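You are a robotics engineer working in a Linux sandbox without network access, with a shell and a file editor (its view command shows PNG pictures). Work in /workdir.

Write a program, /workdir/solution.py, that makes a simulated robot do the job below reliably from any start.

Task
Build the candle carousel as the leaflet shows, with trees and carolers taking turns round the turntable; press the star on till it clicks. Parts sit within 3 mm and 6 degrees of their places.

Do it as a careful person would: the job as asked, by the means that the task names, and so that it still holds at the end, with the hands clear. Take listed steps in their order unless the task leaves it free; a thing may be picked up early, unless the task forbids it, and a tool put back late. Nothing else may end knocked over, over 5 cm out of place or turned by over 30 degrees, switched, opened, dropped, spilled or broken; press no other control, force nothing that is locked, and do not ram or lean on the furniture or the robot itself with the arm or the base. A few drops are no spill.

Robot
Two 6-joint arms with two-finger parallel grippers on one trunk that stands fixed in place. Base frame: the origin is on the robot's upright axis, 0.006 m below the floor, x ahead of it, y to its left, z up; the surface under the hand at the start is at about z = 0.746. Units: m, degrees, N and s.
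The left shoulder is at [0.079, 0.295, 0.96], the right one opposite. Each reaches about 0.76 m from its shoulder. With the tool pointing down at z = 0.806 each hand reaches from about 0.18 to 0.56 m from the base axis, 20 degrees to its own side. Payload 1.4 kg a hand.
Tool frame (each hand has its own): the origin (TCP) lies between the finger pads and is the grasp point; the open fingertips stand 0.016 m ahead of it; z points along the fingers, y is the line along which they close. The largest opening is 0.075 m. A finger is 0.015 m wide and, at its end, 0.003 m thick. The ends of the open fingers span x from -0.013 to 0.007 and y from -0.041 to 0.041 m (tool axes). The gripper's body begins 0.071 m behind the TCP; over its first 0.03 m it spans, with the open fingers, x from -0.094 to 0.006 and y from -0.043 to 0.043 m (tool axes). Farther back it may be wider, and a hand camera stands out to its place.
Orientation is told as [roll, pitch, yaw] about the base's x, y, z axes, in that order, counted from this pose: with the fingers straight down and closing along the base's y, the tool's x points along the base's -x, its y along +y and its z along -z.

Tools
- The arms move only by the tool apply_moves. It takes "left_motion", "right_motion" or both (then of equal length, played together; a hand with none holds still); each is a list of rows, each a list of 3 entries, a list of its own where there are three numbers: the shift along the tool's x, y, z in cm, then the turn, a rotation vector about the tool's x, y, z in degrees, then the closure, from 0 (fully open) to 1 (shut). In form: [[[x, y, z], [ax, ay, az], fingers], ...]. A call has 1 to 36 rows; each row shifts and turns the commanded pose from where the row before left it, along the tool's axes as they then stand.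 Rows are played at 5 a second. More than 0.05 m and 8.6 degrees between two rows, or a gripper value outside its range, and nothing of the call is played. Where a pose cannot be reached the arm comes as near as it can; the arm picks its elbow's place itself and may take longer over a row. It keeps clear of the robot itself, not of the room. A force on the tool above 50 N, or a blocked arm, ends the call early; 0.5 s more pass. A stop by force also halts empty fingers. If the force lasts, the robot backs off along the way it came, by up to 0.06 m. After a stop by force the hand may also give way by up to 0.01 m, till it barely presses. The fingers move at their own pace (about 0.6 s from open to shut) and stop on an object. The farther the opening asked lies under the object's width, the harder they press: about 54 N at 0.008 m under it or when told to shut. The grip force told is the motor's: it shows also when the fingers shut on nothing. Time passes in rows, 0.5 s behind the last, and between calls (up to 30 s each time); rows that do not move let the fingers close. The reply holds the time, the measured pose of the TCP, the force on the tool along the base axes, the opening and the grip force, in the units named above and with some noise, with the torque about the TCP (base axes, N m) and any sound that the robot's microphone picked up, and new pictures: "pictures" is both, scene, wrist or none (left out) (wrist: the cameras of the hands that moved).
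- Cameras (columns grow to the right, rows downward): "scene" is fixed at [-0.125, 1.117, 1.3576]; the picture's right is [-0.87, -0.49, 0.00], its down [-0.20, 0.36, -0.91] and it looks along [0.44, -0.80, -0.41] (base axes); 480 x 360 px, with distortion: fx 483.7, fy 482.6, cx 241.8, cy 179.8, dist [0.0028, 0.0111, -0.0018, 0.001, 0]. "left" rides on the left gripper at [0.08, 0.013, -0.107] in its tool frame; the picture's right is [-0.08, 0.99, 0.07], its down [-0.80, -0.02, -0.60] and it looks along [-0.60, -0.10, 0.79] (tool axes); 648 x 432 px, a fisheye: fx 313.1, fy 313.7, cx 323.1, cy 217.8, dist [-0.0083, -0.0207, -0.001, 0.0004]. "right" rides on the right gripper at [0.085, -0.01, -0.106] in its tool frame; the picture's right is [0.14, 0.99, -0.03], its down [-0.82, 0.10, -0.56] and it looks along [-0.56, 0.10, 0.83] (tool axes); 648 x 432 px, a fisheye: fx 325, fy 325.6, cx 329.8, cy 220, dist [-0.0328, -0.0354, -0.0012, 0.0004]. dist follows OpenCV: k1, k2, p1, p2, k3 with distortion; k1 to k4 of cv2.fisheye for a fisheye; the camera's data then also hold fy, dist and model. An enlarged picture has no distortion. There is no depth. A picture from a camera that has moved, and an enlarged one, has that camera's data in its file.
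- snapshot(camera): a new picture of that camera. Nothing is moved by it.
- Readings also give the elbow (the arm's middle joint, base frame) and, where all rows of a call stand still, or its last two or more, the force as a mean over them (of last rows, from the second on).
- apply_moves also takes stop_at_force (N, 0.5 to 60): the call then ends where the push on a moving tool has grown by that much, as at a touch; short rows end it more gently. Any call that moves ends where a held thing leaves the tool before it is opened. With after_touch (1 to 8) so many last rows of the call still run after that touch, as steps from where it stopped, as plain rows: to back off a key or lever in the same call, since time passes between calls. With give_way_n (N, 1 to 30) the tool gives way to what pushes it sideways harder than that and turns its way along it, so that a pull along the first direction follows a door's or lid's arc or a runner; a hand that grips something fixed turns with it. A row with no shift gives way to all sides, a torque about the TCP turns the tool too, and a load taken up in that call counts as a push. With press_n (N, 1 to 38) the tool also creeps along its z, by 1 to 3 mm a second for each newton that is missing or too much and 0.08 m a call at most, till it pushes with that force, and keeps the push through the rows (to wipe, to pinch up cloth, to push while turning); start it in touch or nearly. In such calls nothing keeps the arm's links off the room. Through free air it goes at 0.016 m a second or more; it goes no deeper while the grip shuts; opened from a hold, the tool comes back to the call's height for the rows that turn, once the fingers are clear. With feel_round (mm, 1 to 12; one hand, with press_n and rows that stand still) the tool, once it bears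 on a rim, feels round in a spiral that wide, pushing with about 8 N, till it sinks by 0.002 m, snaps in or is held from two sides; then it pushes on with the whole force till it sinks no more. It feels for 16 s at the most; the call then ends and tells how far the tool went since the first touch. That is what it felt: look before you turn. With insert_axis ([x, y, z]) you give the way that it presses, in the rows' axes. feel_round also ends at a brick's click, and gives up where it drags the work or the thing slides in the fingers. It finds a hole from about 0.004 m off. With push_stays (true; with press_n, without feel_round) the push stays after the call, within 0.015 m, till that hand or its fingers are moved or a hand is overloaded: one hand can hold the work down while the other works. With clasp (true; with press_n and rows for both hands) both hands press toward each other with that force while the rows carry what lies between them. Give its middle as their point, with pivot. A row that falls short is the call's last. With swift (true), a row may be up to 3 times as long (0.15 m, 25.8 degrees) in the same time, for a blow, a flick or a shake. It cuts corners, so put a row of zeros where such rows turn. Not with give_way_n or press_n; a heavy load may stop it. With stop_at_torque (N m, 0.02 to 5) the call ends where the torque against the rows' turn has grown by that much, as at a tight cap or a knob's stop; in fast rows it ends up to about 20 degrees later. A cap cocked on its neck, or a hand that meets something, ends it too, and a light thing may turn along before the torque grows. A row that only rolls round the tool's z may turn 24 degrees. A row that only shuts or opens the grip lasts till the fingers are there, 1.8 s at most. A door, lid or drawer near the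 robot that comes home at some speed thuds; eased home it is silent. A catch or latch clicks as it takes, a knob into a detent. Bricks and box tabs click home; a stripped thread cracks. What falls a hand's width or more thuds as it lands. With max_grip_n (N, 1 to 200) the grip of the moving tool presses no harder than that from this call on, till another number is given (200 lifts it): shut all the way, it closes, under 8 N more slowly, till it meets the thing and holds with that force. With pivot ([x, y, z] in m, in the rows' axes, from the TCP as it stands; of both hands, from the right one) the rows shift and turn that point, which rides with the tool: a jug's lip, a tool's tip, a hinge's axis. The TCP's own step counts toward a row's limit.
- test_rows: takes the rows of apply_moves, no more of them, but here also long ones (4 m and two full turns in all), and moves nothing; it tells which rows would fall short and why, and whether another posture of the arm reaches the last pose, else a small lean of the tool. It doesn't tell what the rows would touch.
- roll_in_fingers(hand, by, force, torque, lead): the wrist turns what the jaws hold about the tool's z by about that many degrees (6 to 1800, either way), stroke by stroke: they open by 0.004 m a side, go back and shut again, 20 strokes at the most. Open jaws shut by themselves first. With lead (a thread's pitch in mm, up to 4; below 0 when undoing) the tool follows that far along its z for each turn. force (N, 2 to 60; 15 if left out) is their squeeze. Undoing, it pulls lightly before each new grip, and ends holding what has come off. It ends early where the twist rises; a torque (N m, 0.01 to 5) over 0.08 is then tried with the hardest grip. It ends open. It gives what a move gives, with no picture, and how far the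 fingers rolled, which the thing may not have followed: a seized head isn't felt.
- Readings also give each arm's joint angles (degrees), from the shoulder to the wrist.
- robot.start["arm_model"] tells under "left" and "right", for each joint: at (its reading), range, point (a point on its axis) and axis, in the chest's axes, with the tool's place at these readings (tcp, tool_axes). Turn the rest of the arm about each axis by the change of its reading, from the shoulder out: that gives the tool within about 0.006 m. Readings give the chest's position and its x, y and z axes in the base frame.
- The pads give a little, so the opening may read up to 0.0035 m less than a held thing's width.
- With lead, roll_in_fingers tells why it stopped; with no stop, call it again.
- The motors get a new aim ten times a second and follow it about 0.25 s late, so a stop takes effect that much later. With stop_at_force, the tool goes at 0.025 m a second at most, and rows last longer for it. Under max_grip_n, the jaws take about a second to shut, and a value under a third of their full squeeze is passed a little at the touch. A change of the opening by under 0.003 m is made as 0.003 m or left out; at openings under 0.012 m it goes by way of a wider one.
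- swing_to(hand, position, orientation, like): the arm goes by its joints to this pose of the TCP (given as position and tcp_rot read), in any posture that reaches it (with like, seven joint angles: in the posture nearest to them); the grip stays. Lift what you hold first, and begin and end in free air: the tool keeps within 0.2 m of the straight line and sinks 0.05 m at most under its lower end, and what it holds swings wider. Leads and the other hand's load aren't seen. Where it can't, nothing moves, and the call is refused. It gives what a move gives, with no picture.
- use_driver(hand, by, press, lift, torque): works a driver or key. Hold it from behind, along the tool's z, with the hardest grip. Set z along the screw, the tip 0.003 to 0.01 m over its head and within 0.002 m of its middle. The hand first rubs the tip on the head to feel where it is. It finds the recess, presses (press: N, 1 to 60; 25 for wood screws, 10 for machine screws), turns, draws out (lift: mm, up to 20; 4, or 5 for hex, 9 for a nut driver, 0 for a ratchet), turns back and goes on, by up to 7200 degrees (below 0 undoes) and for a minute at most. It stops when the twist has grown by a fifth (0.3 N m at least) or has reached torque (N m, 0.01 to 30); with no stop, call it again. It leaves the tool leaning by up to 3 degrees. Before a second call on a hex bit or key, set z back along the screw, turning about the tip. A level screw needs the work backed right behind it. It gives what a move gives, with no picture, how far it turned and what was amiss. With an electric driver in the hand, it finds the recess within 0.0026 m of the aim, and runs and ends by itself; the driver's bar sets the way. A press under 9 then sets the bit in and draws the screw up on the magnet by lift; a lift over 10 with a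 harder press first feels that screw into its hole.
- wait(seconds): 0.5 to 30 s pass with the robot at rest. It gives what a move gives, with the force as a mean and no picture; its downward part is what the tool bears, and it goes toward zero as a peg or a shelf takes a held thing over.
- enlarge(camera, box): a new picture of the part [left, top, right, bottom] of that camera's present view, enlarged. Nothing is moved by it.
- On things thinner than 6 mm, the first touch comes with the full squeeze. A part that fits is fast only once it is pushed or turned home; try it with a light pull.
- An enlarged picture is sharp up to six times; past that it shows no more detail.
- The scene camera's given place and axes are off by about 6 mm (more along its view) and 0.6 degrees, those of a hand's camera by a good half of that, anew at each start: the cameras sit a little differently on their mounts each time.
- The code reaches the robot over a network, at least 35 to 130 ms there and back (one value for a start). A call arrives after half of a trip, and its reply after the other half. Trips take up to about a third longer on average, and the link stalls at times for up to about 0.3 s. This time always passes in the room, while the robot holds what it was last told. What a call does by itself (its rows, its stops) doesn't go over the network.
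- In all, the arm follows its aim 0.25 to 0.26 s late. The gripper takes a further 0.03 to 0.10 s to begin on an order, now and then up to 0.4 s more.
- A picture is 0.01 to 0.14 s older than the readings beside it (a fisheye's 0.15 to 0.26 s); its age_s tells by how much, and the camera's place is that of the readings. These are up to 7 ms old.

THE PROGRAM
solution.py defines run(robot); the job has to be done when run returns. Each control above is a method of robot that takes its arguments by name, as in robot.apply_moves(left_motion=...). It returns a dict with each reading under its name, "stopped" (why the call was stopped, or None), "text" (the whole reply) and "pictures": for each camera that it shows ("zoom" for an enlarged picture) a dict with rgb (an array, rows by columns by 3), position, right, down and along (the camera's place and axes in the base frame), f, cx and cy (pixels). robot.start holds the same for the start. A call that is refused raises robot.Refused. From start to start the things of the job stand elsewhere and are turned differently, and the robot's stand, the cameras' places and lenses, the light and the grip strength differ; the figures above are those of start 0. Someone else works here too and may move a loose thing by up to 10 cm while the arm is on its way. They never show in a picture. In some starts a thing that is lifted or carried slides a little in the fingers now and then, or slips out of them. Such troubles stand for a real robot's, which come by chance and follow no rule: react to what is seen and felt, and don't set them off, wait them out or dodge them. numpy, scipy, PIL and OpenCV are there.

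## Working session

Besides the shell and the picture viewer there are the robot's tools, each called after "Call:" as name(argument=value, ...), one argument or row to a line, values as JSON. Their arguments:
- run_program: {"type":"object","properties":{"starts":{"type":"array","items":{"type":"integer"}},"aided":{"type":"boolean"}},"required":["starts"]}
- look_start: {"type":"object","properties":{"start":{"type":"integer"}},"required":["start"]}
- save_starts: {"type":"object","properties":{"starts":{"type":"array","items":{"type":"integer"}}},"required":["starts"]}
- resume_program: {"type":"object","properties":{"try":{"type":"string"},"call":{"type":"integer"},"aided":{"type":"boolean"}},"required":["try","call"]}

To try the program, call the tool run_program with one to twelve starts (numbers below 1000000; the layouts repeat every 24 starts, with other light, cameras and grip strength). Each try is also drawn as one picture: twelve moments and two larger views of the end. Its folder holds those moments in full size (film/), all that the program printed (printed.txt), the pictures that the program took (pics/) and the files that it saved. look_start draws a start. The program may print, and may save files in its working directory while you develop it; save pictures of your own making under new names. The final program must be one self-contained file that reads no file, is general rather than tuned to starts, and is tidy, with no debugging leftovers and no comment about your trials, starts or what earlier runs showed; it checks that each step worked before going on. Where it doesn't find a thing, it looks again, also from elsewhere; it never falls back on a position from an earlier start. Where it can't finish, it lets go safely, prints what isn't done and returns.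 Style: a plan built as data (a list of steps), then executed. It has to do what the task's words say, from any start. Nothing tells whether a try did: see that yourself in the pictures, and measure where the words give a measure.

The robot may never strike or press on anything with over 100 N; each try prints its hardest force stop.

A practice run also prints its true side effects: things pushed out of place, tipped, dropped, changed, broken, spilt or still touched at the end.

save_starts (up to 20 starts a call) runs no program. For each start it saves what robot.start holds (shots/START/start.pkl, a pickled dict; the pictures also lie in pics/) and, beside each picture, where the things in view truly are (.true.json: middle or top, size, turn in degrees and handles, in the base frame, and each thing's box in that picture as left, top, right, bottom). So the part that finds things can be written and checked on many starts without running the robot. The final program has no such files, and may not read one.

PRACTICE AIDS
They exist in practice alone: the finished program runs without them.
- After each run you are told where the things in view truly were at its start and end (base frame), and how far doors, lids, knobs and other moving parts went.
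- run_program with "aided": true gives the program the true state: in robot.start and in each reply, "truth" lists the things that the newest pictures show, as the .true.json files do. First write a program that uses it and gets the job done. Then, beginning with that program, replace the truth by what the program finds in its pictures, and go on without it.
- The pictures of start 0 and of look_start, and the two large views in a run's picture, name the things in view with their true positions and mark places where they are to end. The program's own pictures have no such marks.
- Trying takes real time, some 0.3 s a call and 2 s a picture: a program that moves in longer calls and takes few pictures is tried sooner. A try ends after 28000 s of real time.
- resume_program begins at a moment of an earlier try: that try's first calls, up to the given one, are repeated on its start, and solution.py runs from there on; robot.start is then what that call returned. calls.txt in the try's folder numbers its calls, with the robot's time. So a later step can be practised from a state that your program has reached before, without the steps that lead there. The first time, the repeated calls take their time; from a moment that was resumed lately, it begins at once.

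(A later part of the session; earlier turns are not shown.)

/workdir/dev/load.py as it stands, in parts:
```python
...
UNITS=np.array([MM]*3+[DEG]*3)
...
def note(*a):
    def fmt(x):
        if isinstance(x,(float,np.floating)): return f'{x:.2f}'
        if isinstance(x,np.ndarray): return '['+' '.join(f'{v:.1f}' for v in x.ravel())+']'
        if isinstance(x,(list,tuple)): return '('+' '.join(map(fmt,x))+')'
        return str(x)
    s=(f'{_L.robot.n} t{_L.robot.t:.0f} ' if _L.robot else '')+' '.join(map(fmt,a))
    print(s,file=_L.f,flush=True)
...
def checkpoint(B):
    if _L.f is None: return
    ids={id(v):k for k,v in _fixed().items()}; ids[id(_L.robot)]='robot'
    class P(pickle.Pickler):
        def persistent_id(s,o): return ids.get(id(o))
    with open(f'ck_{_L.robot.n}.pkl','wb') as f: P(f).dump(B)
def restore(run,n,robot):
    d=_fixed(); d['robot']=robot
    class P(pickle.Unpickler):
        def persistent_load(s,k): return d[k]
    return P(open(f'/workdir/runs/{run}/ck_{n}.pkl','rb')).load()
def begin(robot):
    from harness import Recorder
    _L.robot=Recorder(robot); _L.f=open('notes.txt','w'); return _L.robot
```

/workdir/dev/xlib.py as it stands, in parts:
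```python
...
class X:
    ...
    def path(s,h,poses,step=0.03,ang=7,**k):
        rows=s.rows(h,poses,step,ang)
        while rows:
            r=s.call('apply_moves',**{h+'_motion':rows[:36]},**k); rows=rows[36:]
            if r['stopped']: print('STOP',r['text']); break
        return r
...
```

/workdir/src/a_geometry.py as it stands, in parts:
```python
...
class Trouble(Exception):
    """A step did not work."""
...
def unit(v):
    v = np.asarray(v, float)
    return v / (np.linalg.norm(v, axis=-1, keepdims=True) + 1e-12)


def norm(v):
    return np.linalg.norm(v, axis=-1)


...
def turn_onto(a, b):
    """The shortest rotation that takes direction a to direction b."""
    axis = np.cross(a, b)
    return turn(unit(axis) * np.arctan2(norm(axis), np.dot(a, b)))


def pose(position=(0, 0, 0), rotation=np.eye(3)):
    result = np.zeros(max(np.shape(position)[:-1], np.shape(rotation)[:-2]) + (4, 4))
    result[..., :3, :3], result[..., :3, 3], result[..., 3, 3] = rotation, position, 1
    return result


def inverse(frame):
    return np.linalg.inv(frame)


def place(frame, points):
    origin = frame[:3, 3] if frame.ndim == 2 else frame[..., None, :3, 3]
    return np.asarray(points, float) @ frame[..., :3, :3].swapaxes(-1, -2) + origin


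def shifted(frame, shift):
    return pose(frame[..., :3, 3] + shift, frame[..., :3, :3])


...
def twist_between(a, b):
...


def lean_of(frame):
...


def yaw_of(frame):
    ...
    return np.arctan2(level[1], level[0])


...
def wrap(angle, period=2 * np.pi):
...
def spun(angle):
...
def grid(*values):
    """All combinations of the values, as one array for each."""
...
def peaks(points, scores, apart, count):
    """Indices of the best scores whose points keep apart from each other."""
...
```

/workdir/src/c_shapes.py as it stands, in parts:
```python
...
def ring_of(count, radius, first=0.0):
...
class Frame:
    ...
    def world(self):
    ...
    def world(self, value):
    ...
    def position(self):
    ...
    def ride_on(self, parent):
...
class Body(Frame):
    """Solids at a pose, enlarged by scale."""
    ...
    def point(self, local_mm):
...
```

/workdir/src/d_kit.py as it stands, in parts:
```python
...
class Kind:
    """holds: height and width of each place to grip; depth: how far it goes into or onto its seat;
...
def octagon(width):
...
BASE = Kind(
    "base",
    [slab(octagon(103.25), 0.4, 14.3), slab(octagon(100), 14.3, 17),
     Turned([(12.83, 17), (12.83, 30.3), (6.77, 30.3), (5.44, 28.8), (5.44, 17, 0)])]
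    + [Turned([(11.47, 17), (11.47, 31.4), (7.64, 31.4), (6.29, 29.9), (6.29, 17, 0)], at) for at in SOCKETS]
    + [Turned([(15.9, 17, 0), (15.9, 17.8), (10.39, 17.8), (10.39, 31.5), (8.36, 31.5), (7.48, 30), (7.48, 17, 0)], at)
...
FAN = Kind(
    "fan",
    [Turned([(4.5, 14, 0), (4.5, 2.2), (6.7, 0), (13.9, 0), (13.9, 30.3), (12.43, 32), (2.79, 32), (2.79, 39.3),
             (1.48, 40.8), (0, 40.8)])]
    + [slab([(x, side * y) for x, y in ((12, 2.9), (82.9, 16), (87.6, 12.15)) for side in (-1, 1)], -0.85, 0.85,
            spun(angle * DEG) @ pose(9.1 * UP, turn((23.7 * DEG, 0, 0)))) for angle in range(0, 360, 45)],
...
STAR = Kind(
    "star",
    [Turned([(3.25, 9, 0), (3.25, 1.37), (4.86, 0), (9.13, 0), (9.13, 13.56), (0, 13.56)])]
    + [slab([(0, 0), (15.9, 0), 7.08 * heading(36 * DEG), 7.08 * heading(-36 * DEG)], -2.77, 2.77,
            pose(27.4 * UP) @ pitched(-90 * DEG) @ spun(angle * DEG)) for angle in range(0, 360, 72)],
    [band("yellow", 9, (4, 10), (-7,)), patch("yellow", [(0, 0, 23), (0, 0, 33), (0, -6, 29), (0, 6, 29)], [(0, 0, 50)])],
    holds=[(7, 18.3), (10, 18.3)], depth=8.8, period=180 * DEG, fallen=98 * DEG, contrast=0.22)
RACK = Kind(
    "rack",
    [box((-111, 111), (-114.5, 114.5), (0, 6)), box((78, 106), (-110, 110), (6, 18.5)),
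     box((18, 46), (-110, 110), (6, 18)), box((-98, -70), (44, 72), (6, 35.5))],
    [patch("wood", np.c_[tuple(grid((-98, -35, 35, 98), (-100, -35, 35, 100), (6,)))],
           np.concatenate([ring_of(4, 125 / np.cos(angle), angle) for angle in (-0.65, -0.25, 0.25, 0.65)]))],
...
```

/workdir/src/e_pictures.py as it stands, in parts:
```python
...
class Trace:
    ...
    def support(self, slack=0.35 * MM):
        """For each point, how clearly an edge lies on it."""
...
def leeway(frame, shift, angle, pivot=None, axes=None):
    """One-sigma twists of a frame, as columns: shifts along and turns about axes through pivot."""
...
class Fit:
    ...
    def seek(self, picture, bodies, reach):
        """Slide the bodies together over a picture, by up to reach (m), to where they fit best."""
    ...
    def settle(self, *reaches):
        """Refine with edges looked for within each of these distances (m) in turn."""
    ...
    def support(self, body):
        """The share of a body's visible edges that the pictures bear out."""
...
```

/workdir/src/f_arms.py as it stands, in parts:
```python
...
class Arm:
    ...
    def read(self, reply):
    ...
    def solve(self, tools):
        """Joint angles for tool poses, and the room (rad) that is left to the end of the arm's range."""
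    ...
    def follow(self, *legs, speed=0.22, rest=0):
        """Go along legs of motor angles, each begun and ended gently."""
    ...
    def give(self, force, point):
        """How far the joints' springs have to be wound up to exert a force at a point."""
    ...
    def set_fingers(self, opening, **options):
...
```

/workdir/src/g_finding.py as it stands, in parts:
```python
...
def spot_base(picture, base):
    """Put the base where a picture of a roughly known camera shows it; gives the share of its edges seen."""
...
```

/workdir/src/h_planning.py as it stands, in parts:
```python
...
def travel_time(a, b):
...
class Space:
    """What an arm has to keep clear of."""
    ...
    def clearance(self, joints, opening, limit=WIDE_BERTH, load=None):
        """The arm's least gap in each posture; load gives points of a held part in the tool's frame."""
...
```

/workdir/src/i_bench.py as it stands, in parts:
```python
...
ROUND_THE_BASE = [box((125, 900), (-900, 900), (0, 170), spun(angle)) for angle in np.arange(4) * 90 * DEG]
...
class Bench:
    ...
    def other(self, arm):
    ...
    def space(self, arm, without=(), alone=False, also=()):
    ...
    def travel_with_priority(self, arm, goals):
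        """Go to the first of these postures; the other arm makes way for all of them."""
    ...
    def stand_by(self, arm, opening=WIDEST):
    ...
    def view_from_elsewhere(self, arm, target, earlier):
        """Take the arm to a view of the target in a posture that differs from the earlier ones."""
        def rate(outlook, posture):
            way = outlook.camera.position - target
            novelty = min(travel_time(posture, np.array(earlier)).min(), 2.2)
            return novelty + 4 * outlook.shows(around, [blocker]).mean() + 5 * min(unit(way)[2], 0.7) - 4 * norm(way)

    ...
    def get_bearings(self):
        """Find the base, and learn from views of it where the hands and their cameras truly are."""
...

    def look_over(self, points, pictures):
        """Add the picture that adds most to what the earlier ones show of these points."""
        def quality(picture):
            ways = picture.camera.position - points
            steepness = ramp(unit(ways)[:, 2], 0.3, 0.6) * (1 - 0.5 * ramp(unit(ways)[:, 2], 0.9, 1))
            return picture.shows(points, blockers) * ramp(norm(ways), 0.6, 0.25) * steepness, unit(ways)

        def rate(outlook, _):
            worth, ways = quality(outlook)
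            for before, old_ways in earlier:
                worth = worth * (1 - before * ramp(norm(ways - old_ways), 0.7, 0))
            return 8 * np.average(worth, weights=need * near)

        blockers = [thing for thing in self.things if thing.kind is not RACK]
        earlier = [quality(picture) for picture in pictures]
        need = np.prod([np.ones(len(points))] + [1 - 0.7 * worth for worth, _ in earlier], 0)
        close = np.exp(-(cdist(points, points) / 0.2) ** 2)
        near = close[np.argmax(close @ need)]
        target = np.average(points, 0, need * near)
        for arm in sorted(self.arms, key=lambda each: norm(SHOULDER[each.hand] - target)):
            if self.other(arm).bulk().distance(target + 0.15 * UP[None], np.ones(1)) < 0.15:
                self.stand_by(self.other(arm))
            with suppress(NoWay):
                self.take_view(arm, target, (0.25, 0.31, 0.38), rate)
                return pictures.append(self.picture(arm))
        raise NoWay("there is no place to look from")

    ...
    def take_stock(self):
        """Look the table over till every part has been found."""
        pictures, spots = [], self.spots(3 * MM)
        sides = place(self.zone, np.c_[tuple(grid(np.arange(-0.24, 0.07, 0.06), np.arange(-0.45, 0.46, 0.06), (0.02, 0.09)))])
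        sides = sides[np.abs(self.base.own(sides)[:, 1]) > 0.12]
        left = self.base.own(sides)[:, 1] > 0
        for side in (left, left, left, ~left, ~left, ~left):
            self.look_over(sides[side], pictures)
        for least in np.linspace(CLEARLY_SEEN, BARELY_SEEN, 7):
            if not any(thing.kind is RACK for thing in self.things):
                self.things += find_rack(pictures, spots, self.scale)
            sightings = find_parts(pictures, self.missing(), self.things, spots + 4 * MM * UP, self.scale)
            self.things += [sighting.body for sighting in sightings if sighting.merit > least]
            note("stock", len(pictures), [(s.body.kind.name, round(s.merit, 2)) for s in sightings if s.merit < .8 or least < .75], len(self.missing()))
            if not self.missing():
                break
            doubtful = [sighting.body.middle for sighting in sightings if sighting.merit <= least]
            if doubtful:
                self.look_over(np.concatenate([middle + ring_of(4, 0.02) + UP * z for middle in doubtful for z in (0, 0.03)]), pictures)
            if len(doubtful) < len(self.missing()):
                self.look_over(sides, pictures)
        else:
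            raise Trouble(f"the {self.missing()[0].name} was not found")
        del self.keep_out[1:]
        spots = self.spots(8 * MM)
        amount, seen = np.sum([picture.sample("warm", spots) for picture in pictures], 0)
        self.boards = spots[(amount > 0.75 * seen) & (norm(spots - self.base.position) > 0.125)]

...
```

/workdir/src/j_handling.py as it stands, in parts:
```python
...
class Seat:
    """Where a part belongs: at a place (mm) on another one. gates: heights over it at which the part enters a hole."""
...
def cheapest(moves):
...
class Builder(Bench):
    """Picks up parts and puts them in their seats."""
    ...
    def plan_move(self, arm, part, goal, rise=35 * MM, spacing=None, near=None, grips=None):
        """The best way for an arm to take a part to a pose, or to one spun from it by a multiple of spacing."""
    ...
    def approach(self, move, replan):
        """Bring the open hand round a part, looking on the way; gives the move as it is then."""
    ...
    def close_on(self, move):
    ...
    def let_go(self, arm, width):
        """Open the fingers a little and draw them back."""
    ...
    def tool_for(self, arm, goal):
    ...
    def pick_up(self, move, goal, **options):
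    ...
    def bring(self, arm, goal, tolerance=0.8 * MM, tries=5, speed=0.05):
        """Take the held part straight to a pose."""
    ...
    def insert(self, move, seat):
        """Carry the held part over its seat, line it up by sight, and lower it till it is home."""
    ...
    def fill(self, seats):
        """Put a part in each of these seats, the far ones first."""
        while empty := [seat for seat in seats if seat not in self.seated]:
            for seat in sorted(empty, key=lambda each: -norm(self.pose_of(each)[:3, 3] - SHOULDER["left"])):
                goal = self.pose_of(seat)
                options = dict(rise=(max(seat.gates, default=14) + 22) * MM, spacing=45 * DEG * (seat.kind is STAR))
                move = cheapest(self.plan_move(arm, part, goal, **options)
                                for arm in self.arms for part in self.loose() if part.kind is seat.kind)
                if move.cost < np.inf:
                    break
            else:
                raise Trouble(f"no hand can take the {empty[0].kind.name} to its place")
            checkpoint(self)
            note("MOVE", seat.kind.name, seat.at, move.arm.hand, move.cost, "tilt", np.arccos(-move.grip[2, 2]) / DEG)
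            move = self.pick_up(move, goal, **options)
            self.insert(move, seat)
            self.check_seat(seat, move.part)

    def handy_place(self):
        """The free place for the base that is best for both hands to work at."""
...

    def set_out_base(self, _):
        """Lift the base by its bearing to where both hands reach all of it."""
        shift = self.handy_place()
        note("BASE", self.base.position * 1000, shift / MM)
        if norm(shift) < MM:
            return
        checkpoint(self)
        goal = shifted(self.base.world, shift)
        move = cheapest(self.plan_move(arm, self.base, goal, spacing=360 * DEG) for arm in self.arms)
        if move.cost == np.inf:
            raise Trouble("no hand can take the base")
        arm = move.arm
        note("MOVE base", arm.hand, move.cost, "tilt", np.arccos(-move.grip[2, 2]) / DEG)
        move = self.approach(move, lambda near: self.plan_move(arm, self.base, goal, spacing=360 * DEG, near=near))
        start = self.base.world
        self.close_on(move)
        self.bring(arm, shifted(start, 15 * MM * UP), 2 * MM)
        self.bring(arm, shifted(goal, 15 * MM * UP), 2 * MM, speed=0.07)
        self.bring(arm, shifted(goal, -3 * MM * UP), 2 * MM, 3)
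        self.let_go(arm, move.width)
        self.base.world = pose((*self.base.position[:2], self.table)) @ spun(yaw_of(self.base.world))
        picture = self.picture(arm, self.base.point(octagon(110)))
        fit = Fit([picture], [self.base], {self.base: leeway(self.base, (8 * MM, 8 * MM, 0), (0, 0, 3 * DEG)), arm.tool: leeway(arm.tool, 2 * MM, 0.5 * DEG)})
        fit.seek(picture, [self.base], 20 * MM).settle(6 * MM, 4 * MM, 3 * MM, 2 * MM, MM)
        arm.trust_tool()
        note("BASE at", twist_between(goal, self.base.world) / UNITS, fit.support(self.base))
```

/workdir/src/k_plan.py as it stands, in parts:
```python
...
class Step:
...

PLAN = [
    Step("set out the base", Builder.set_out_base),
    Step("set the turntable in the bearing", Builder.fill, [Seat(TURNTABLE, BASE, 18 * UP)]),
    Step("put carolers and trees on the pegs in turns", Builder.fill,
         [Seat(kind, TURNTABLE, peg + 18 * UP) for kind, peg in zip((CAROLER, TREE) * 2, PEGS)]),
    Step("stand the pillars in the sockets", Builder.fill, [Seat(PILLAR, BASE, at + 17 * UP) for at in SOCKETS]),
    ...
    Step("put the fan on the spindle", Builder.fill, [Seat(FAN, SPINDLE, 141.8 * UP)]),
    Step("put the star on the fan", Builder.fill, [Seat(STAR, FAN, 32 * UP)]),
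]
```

```bash
cd /workdir && python - <<'E'
s=open('src/j_handling.py').read()
a=s.index('    def set_out_base')
s=s[:a]+'''    def set_out_base(self, _):
        """Lift the base by its bearing to where both hands reach all of it."""
        shift = self.handy_place()
        note("BASE", self.base.position * 1000, shift / MM)
        if norm(shift) < MM:
            return
        checkpoint(self)
        goal = shifted(self.base.world, shift)
        move = cheapest(self.plan_move(arm, self.base, goal, spacing=360 * DEG) for arm in self.arms)
        if move.cost == np.inf:
            raise Trouble("no hand can take the base")
        arm = move.arm
        note("MOVE base", arm.hand, move.cost, "tilt", np.arccos(-move.grip[2, 2]) / DEG)
        move = self.approach(move, lambda near: self.plan_move(arm, self.base, goal, spacing=360 * DEG, near=near))
        start = self.base.world
        self.close_on(move)
        arm.trim = arm.give(BASE_WEIGHT * UP, self.base.position)
        self.bring(arm, shifted(start, 12 * MM * UP), 3 * MM, 3, 0.03)
        self.bring(arm, shifted(goal, 12 * MM * UP), 3 * MM, 1)
        arm.trim = np.zeros(6)
        self.bring(arm, shifted(goal, -3 * MM * UP), 3 * MM, 1, 0.03)
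        self.let_go(arm, move.width)
        self.find_base_again()
        note("BASE at", twist_between(goal, self.base.world) / UNITS)

    def recover(self):
        """After a mishap: empty the hands, and see anew where everything is."""
        for arm in self.arms:
            if arm.held and arm.opening > arm.asked_opening + 2 * MM:
                self.set_down(arm)
            elif arm.held:
                arm.held.ride_on(None)
                arm.held = None
        for arm in self.arms:
            with suppress(NoWay):
                self.stand_by(arm)
        self.things = [thing for thing in self.things if thing not in self.loose()]
        self.keep_out[1:] = [Body(None, ROUND_THE_BASE, local=self.base.world)]
        self.find_base_again()
        self.take_stock()

    def free_spots(self, radius):
        """Places on the bare table or on the rack's board with so much room round them."""
        spots = self.spots(0.03)
        spots = spots[(np.abs(place(inverse(self.zone), spots)[:, :2] + (0.06, 0)) < (0.15, 0.49)).all(1)]
        spots = spots[cdist(spots, self.boards).min(1) > radius]
        for rack in (thing for thing in self.things if thing.kind is RACK):
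            spots = np.r_[spots, rack.point(np.c_[tuple(grid((-60, -30), (-70, -35, 0), (6,)))])]
        others = Space(None, 0, [thing for thing in self.things if thing.parent is None] + [SHELF])
        gaps = others.gaps(spots[:, None] + np.r_[ring_of(12, radius), ring_of(6, radius / 2)] + 11 * MM * UP, 0.0)
        return spots[gaps > 9 * MM]

    def resting(self, part, spot, rotation):
        lowest = (part.corners * part.scale @ rotation.swapaxes(-1, -2))[..., 2].min(-1, keepdims=True)
        return pose(spot - lowest * UP - rotation @ part.own(part.middle) * part.scale * [1, 1, 0], rotation)

    def put_down(self, arm, goal, width):
        """Leave the held part at a pose on a level top."""
        tools = self.tool_for(arm, np.array([shifted(goal, 35 * MM * UP), goal]))
        self.travel_with_priority(arm, arm.solve(tools)[0])
        self.bring(arm, shifted(goal, 8 * MM * UP), 2 * MM, 2)
        self.bring(arm, shifted(goal, -7 * MM * UP), 3 * MM, 0, 0.025)
        self.let_go(arm, width)

    def set_down(self, arm):
        """Leave the held part wherever there is room, standing or lying."""
        part, spots = arm.held, self.free_spots(0.03 + np.ptp(arm.held.corners[:, 0]) / 2)
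        if part is self.base:
            return self.let_go(arm, arm.opening)
        axis = part.world[:3, 2]
        level = turn_onto(axis, UP if axis[2] > 0.7 else unit(axis * [1, 1, 0])) @ part.world[:3, :3]
        goals = self.resting(part, spots[:, None], spun(SPINS)[:, :3, :3] @ level).reshape(-1, 4, 4)
        joints, room = arm.solve(self.tool_for(arm, goals))
        gaps = self.space(arm, alone=True).clearance(joints, arm.opening + FINGER_ROOM, 10 * MM)
        return self.put_down(arm, goals[np.argmin(travel_time(joints, arm.joints) - gaps / MM + 99 * (room < 0.1))], arm.opening)

    def restage(self, seat, goal, **options):
        """Lay a part down anew, so that a hand can take it from there to its seat."""
        spots = self.free_spots(0.015 + np.ptp(Body(seat.kind, seat.kind.solids).corners, axis=0).max() / 2)
        spots = spots[peaks(spots, -norm(spots[:, :2] - (0.36, 0.15)), 0.07, 5)]
        best = (np.inf, None)
        for part in [thing for thing in self.loose() if thing.kind is seat.kind][:1]:
            lying = lean_of(part.world) > 45 * DEG
            turns = [np.eye(3)] + list(spun(SPINS[::2])[:, :3, :3] @ part.world[:3, :3]) * bool(lying)
            for spot, rotation in itertools.product(spots, turns):
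                there = Body(part.kind, part.solids, self.scale, self.resting(part, spot, rotation))
                self.things[self.things.index(part)] = there
                second = cheapest(self.plan_move(arm, there, goal, **options) for arm in self.arms)
                self.things[self.things.index(there)] = part
                if second.cost < best[0]:
                    first = cheapest(self.plan_move(arm, part, there.world) for arm in self.arms)
                    best = min(best, (first.cost + second.cost, first), key=lambda pair: pair[0])
        if best[1] is None:
            raise Trouble(f"no hand can take the {seat.kind.name} to its place")
        checkpoint(self)
        note("STAGE", seat.kind.name, best[0], best[1].cost)
        move = self.pick_up(best[1], best[1].goal)
        self.put_down(move.arm, move.goal, move.width)

    def press_star(self, seats):
        """Pinch the star from above and push it down till it clicks."""
        star, grips = self.seated[seats[0]], grips_for(STAR_BY_ITS_FACES, self.scale)
        grips.costs = np.where(np.isfinite(grips.costs), 300 * (grips.tools[..., :2, :3] @ (0.044, 0, -0.24)).__pow__(2).sum(-1), np.inf)
        move = cheapest(self.plan_move(arm, star, star.world, grips=grips) for arm in self.arms)
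        if move.cost == np.inf:
            raise Trouble("no hand can press the star")
        arm = move.arm
        checkpoint(self)
        note("PRESS", arm.hand, move.cost, "tilt", np.arccos(-move.grip[2, 2]) / DEG)
        move = self.approach(move, lambda near: self.plan_move(arm, star, star.world, near=near, grips=grips))
        arm.set_fingers(0)
        checkpoint(self)
        arm.heard, rest = "", arm.motors
        for force in range(6, 43, 4):
            arm.follow(rest + arm.give(-force * UP, star.middle), speed=0.04)
            note(" press", force, arm.force, twist_between(star.world @ move.grip, arm.tool.world) / UNITS, arm.heard[-100:] if "click" in arm.heard else "")
            if "click" in arm.heard:
                break
        arm.follow(rest, speed=0.05)
        self.let_go(arm, move.width)
'''
s=s.replace('''                raise Trouble(f"no hand can take the {empty[0].kind.name} to its place")
''','''                self.restage(seat, goal, **options)
                continue
''')
open('src/j_handling.py','w').write(s)
s=open('src/i_bench.py').read()
s=s.replace('''    def look_over(self''','''    def find_base_again(self):
        """Find the base anew; what is on it goes with it."""
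        base, postures = self.base, []
        for arm in self.arms * 2:
            probe = Body(BASE, BASE.solids, self.scale, pose((*base.position[:2], self.table)))
            self.stand_by(self.other(arm))
            self.view_from_elsewhere(arm, probe.position, postures)
            postures.append(arm.joints)
            if spot_base(self.picture(arm), probe) >= FAINTLY_SEEN:
                yaw = yaw_of(base.world) + wrap(yaw_of(probe.world) - yaw_of(base.world), BASE.period)
                base.world = pose((*probe.position[:2], self.table)) @ spun(yaw)
                picture = self.picture(arm, base.point(octagon(110)))
                loose = {base: leeway(base, (8 * MM, 8 * MM, 0), (0, 0, 3 * DEG)), arm.tool: leeway(arm.tool, MM, 0.3 * DEG)}
                fit = Fit([picture], [base], loose, self.things).seek(picture, [base], 15 * MM)
                if fit.settle(6 * MM, 4 * MM, 3 * MM, 2 * MM, MM).support(base) > 0.45:
                    return
        raise Trouble("the base was not found")

    def look_over(self''').replace("novelty = min(travel_time(posture, np.array(earlier)).min(), 2.2)","novelty = min([2.2] + [travel_time(posture, before) for before in earlier])")
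s=s.replace('''        sides = sides[np.abs(self.base.own(sides)[:, 1]) > 0.12]
        left = self.base.own(sides)[:, 1] > 0
        for side in (left, left, left, ~left, ~left, ~left):''','''        across = place(inverse(self.zone), sides)[:, 1]
        for side in [across > 0.1] * 4 + [across < -0.1] * 2:''')
open('src/i_bench.py','w').write(s)
s=open('src/d_kit.py').read()
s=s.replace('RACK = Kind(','STAR_BY_ITS_FACES = Kind("star", STAR.solids, STAR.marks, holds=[(26.5, 5.5)], period=180 * DEG)\nRACK = Kind(')
s+='BASE_WEIGHT = 4.0\n'
open('src/d_kit.py','w').write(s)
s=open('src/k_plan.py').read()
s=s.replace('''[Seat(STAR, FAN, 32 * UP)]),
''','''[TOP]),
    Step("press the star on till it clicks", Builder.press_star, [TOP]),
''').replace('PLAN = [','TOP = Seat(STAR, FAN, 32 * UP)\nPLAN = [')
s+='''

def carry_out(builder, step):
    for _ in range(3):
        try:
            return step.action(builder, step.seats)
        except Trouble as trouble:
            note("TROUBLE", trouble)
            checkpoint(builder)
            builder.recover()
    return step.action(builder, step.seats)
'''
open('src/k_plan.py','w').write(s)
E
cat > dev/mksol.sh <<'E'
#!/bin/sh
# usage: mksol.sh [run call firststep [recover [laststep]]]
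cat > /workdir/solution.py <<X
import os; os.environ['OPENBLAS_NUM_THREADS']='1'
import sys; sys.path.insert(0,'/workdir/dev')
from load import *
def run(robot):
    robot=begin(robot); RUN='$1'
    B=restore(RUN,${2:-0},robot) if RUN else Builder(robot)
    try:
        if not RUN: B.get_bearings(); checkpoint(B); B.take_stock()
        if ${4:-0}: B.recover()
        for step in PLAN[${3:-0}:${5:-99}]: carry_out(B,step)
        for a in B.arms: B.stand_by(a)
    except Exception: note(traceback.format_exc()[-900:])
    checkpoint(B)
X
E
sh dev/mksol.sh 015_start2 69 0 1; python -c "import solution"
```

```text
(no output)
```

Call:
resume_program(
  try="015_start2",
  call=69,
)

```text
start 2: the program ran to its end; ended at 150 s after 3 calls; force stops 0; side effects: none; picture: runs/016_start2/film.png
truly, at the start (base frame, m): carousel base middle [0.48, 0.016, 0.762], turned -73.0 degrees; carousel turntable middle [0.403, -0.316, 0.774], turned 157.0 degrees; green fir tree middle [0.364, 0.381, 0.773], turned -19.0 degrees; red caroler middle [0.358, 0.212, 0.776], turned 89.0 degrees; green fir tree middle [0.231, 0.156, 0.773], turned -95.0 degrees; red caroler middle [0.325, 0.297, 0.776], turned 120.0 degrees; carousel pillar middle [0.428, 0.345, 0.812], turned -127.0 degrees; carousel candle middle [0.396, 0.327, 0.785], turned 148.0 degrees; carousel pillar middle [0.443, 0.266, 0.812], turned 19.0 degrees; carousel candle middle [0.406, 0.274, 0.785], turned -164.0 degrees; carousel pillar middle [0.47, 0.232, 0.812], turned 46.0 degrees; carousel candle middle [0.416, 0.221, 0.785], turned 100.0 degrees; carousel pillar middle [0.48, 0.179, 0.812], turned -79.0 degrees; carousel candle middle [0.426, 0.169, 0.785], turned -79.0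 degrees; carousel cross middle [0.41, -0.192, 0.764], turned 84.0 degrees; carousel spindle middle [0.285, 0.297, 0.825], turned 173.0 degrees
truly, at the end (base frame, m): carousel base middle [0.437, 0.011, 0.762], turned -77.0 degrees; carousel turntable middle [0.403, -0.316, 0.774], turned 157.0 degrees; green fir tree middle [0.364, 0.381, 0.773], turned -19.0 degrees; red caroler middle [0.358, 0.212, 0.776], turned 89.0 degrees; green fir tree middle [0.231, 0.156, 0.773], turned -95.0 degrees; red caroler middle [0.325, 0.297, 0.776], turned 120.0 degrees; carousel pillar middle [0.428, 0.345, 0.812], turned -127.0 degrees; carousel candle middle [0.396, 0.327, 0.785], turned 148.0 degrees; carousel pillar middle [0.443, 0.266, 0.812], turned 19.0 degrees; carousel candle middle [0.406, 0.274, 0.785], turned -164.0 degrees; carousel pillar middle [0.47, 0.232, 0.812], turned 46.0 degrees; carousel candle middle [0.416, 0.221, 0.785], turned 100.0 degrees; carousel pillar middle [0.48, 0.179, 0.812], turned -79.0 degrees; carousel candle middle [0.426, 0.169, 0.785], turned -79.0 degrees; carousel cross middle [0.41, -0.192, 0.764], turned 84.0 degrees; carousel spindle middle [0.285, 0.297, 0.825], turned 173.0 degrees
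```

```bash
cd /workdir && cat runs/016_start2/notes.txt | tail -30; cat runs/016_start2/printed.txt | tail -30; wc -l src/*.py; ls dev
```

```text
3 t150 orkdir/src/j_handling.py", line 318, in recover
    self.find_base_again()
    ~~~~~~~~~~~~~~~~~~~~^^
  File "/workdir/src/i_bench.py", line 174, in find_base_again
    self.view_from_elsewhere(arm, probe.position, postures)
    ~~~~~~~~~~~~~~~~~~~~~~~~^^^^^^^^^^^^^^^^^^^^^^^^^^^^^^^
  File "/workdir/src/i_bench.py", line 85, in view_from_elsewhere
    self.take_view(arm, target, np.arange(0.2, 0.5, 0.04), rate)
    ~~~~~~~~~~~~~~^^^^^^^^^^^^^^^^^^^^^^^^^^^^^^^^^^^^^^^^^^^^^^
  File "/workdir/src/i_bench.py", line 69, in take_view
    merits = np.array([rate(arm.outlook(Frame(tool)), posture)
                            ~~~~~~~~~~~^^^^^^^^^^^^^
  File "/workdir/src/f_arms.py", line 139, in outlook
    return Picture(self.robot.start["pictures"][self.hand], Frame(self.mount, tool), [gripper(tool, WIDEST), SHELF])
                   ~~~~~~~~~~~~~~~~~~~~~~~~~~~~^^^^^^^^^^^
KeyError: 'left'

   124 src/a_geometry.py
    51 src/b_arm.py
   230 src/c_shapes.py
   128 src/d_kit.py
   308 src/e_pictures.py
   224 src/f_arms.py
   144 src/g_finding.py
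   130 src/h_planning.py
   264 src/i_bench.py
   399 src/j_handling.py
    36 src/k_plan.py
  2038 total
__pycache__
calib.pkl
calls.py
cand.pkl
close.pkl
f_base.py
f_base2.py
f_base3.py
f_fing.py
f_fing0.py
f_fric.py
f_hand.py
f_kin.py
f_lay.py
f_rack.py
fake.py
harness.py
jl.py
labels.pkl
load.py
mk_labels.py
mk_survey.py
mksol.sh
mont.py
par.sh
plot.py
shapes.py
stats.py
survey.pkl
t_base.py
t_cal.py
t_cal2.py
t_find.py
t_find2.py
t_plan.py
t_room.py
truth.py
v1.py
v2.py
v3.py
v4.py
v5.py
v6.py
v7.py
v8.py
viz.py
xlib.py
```

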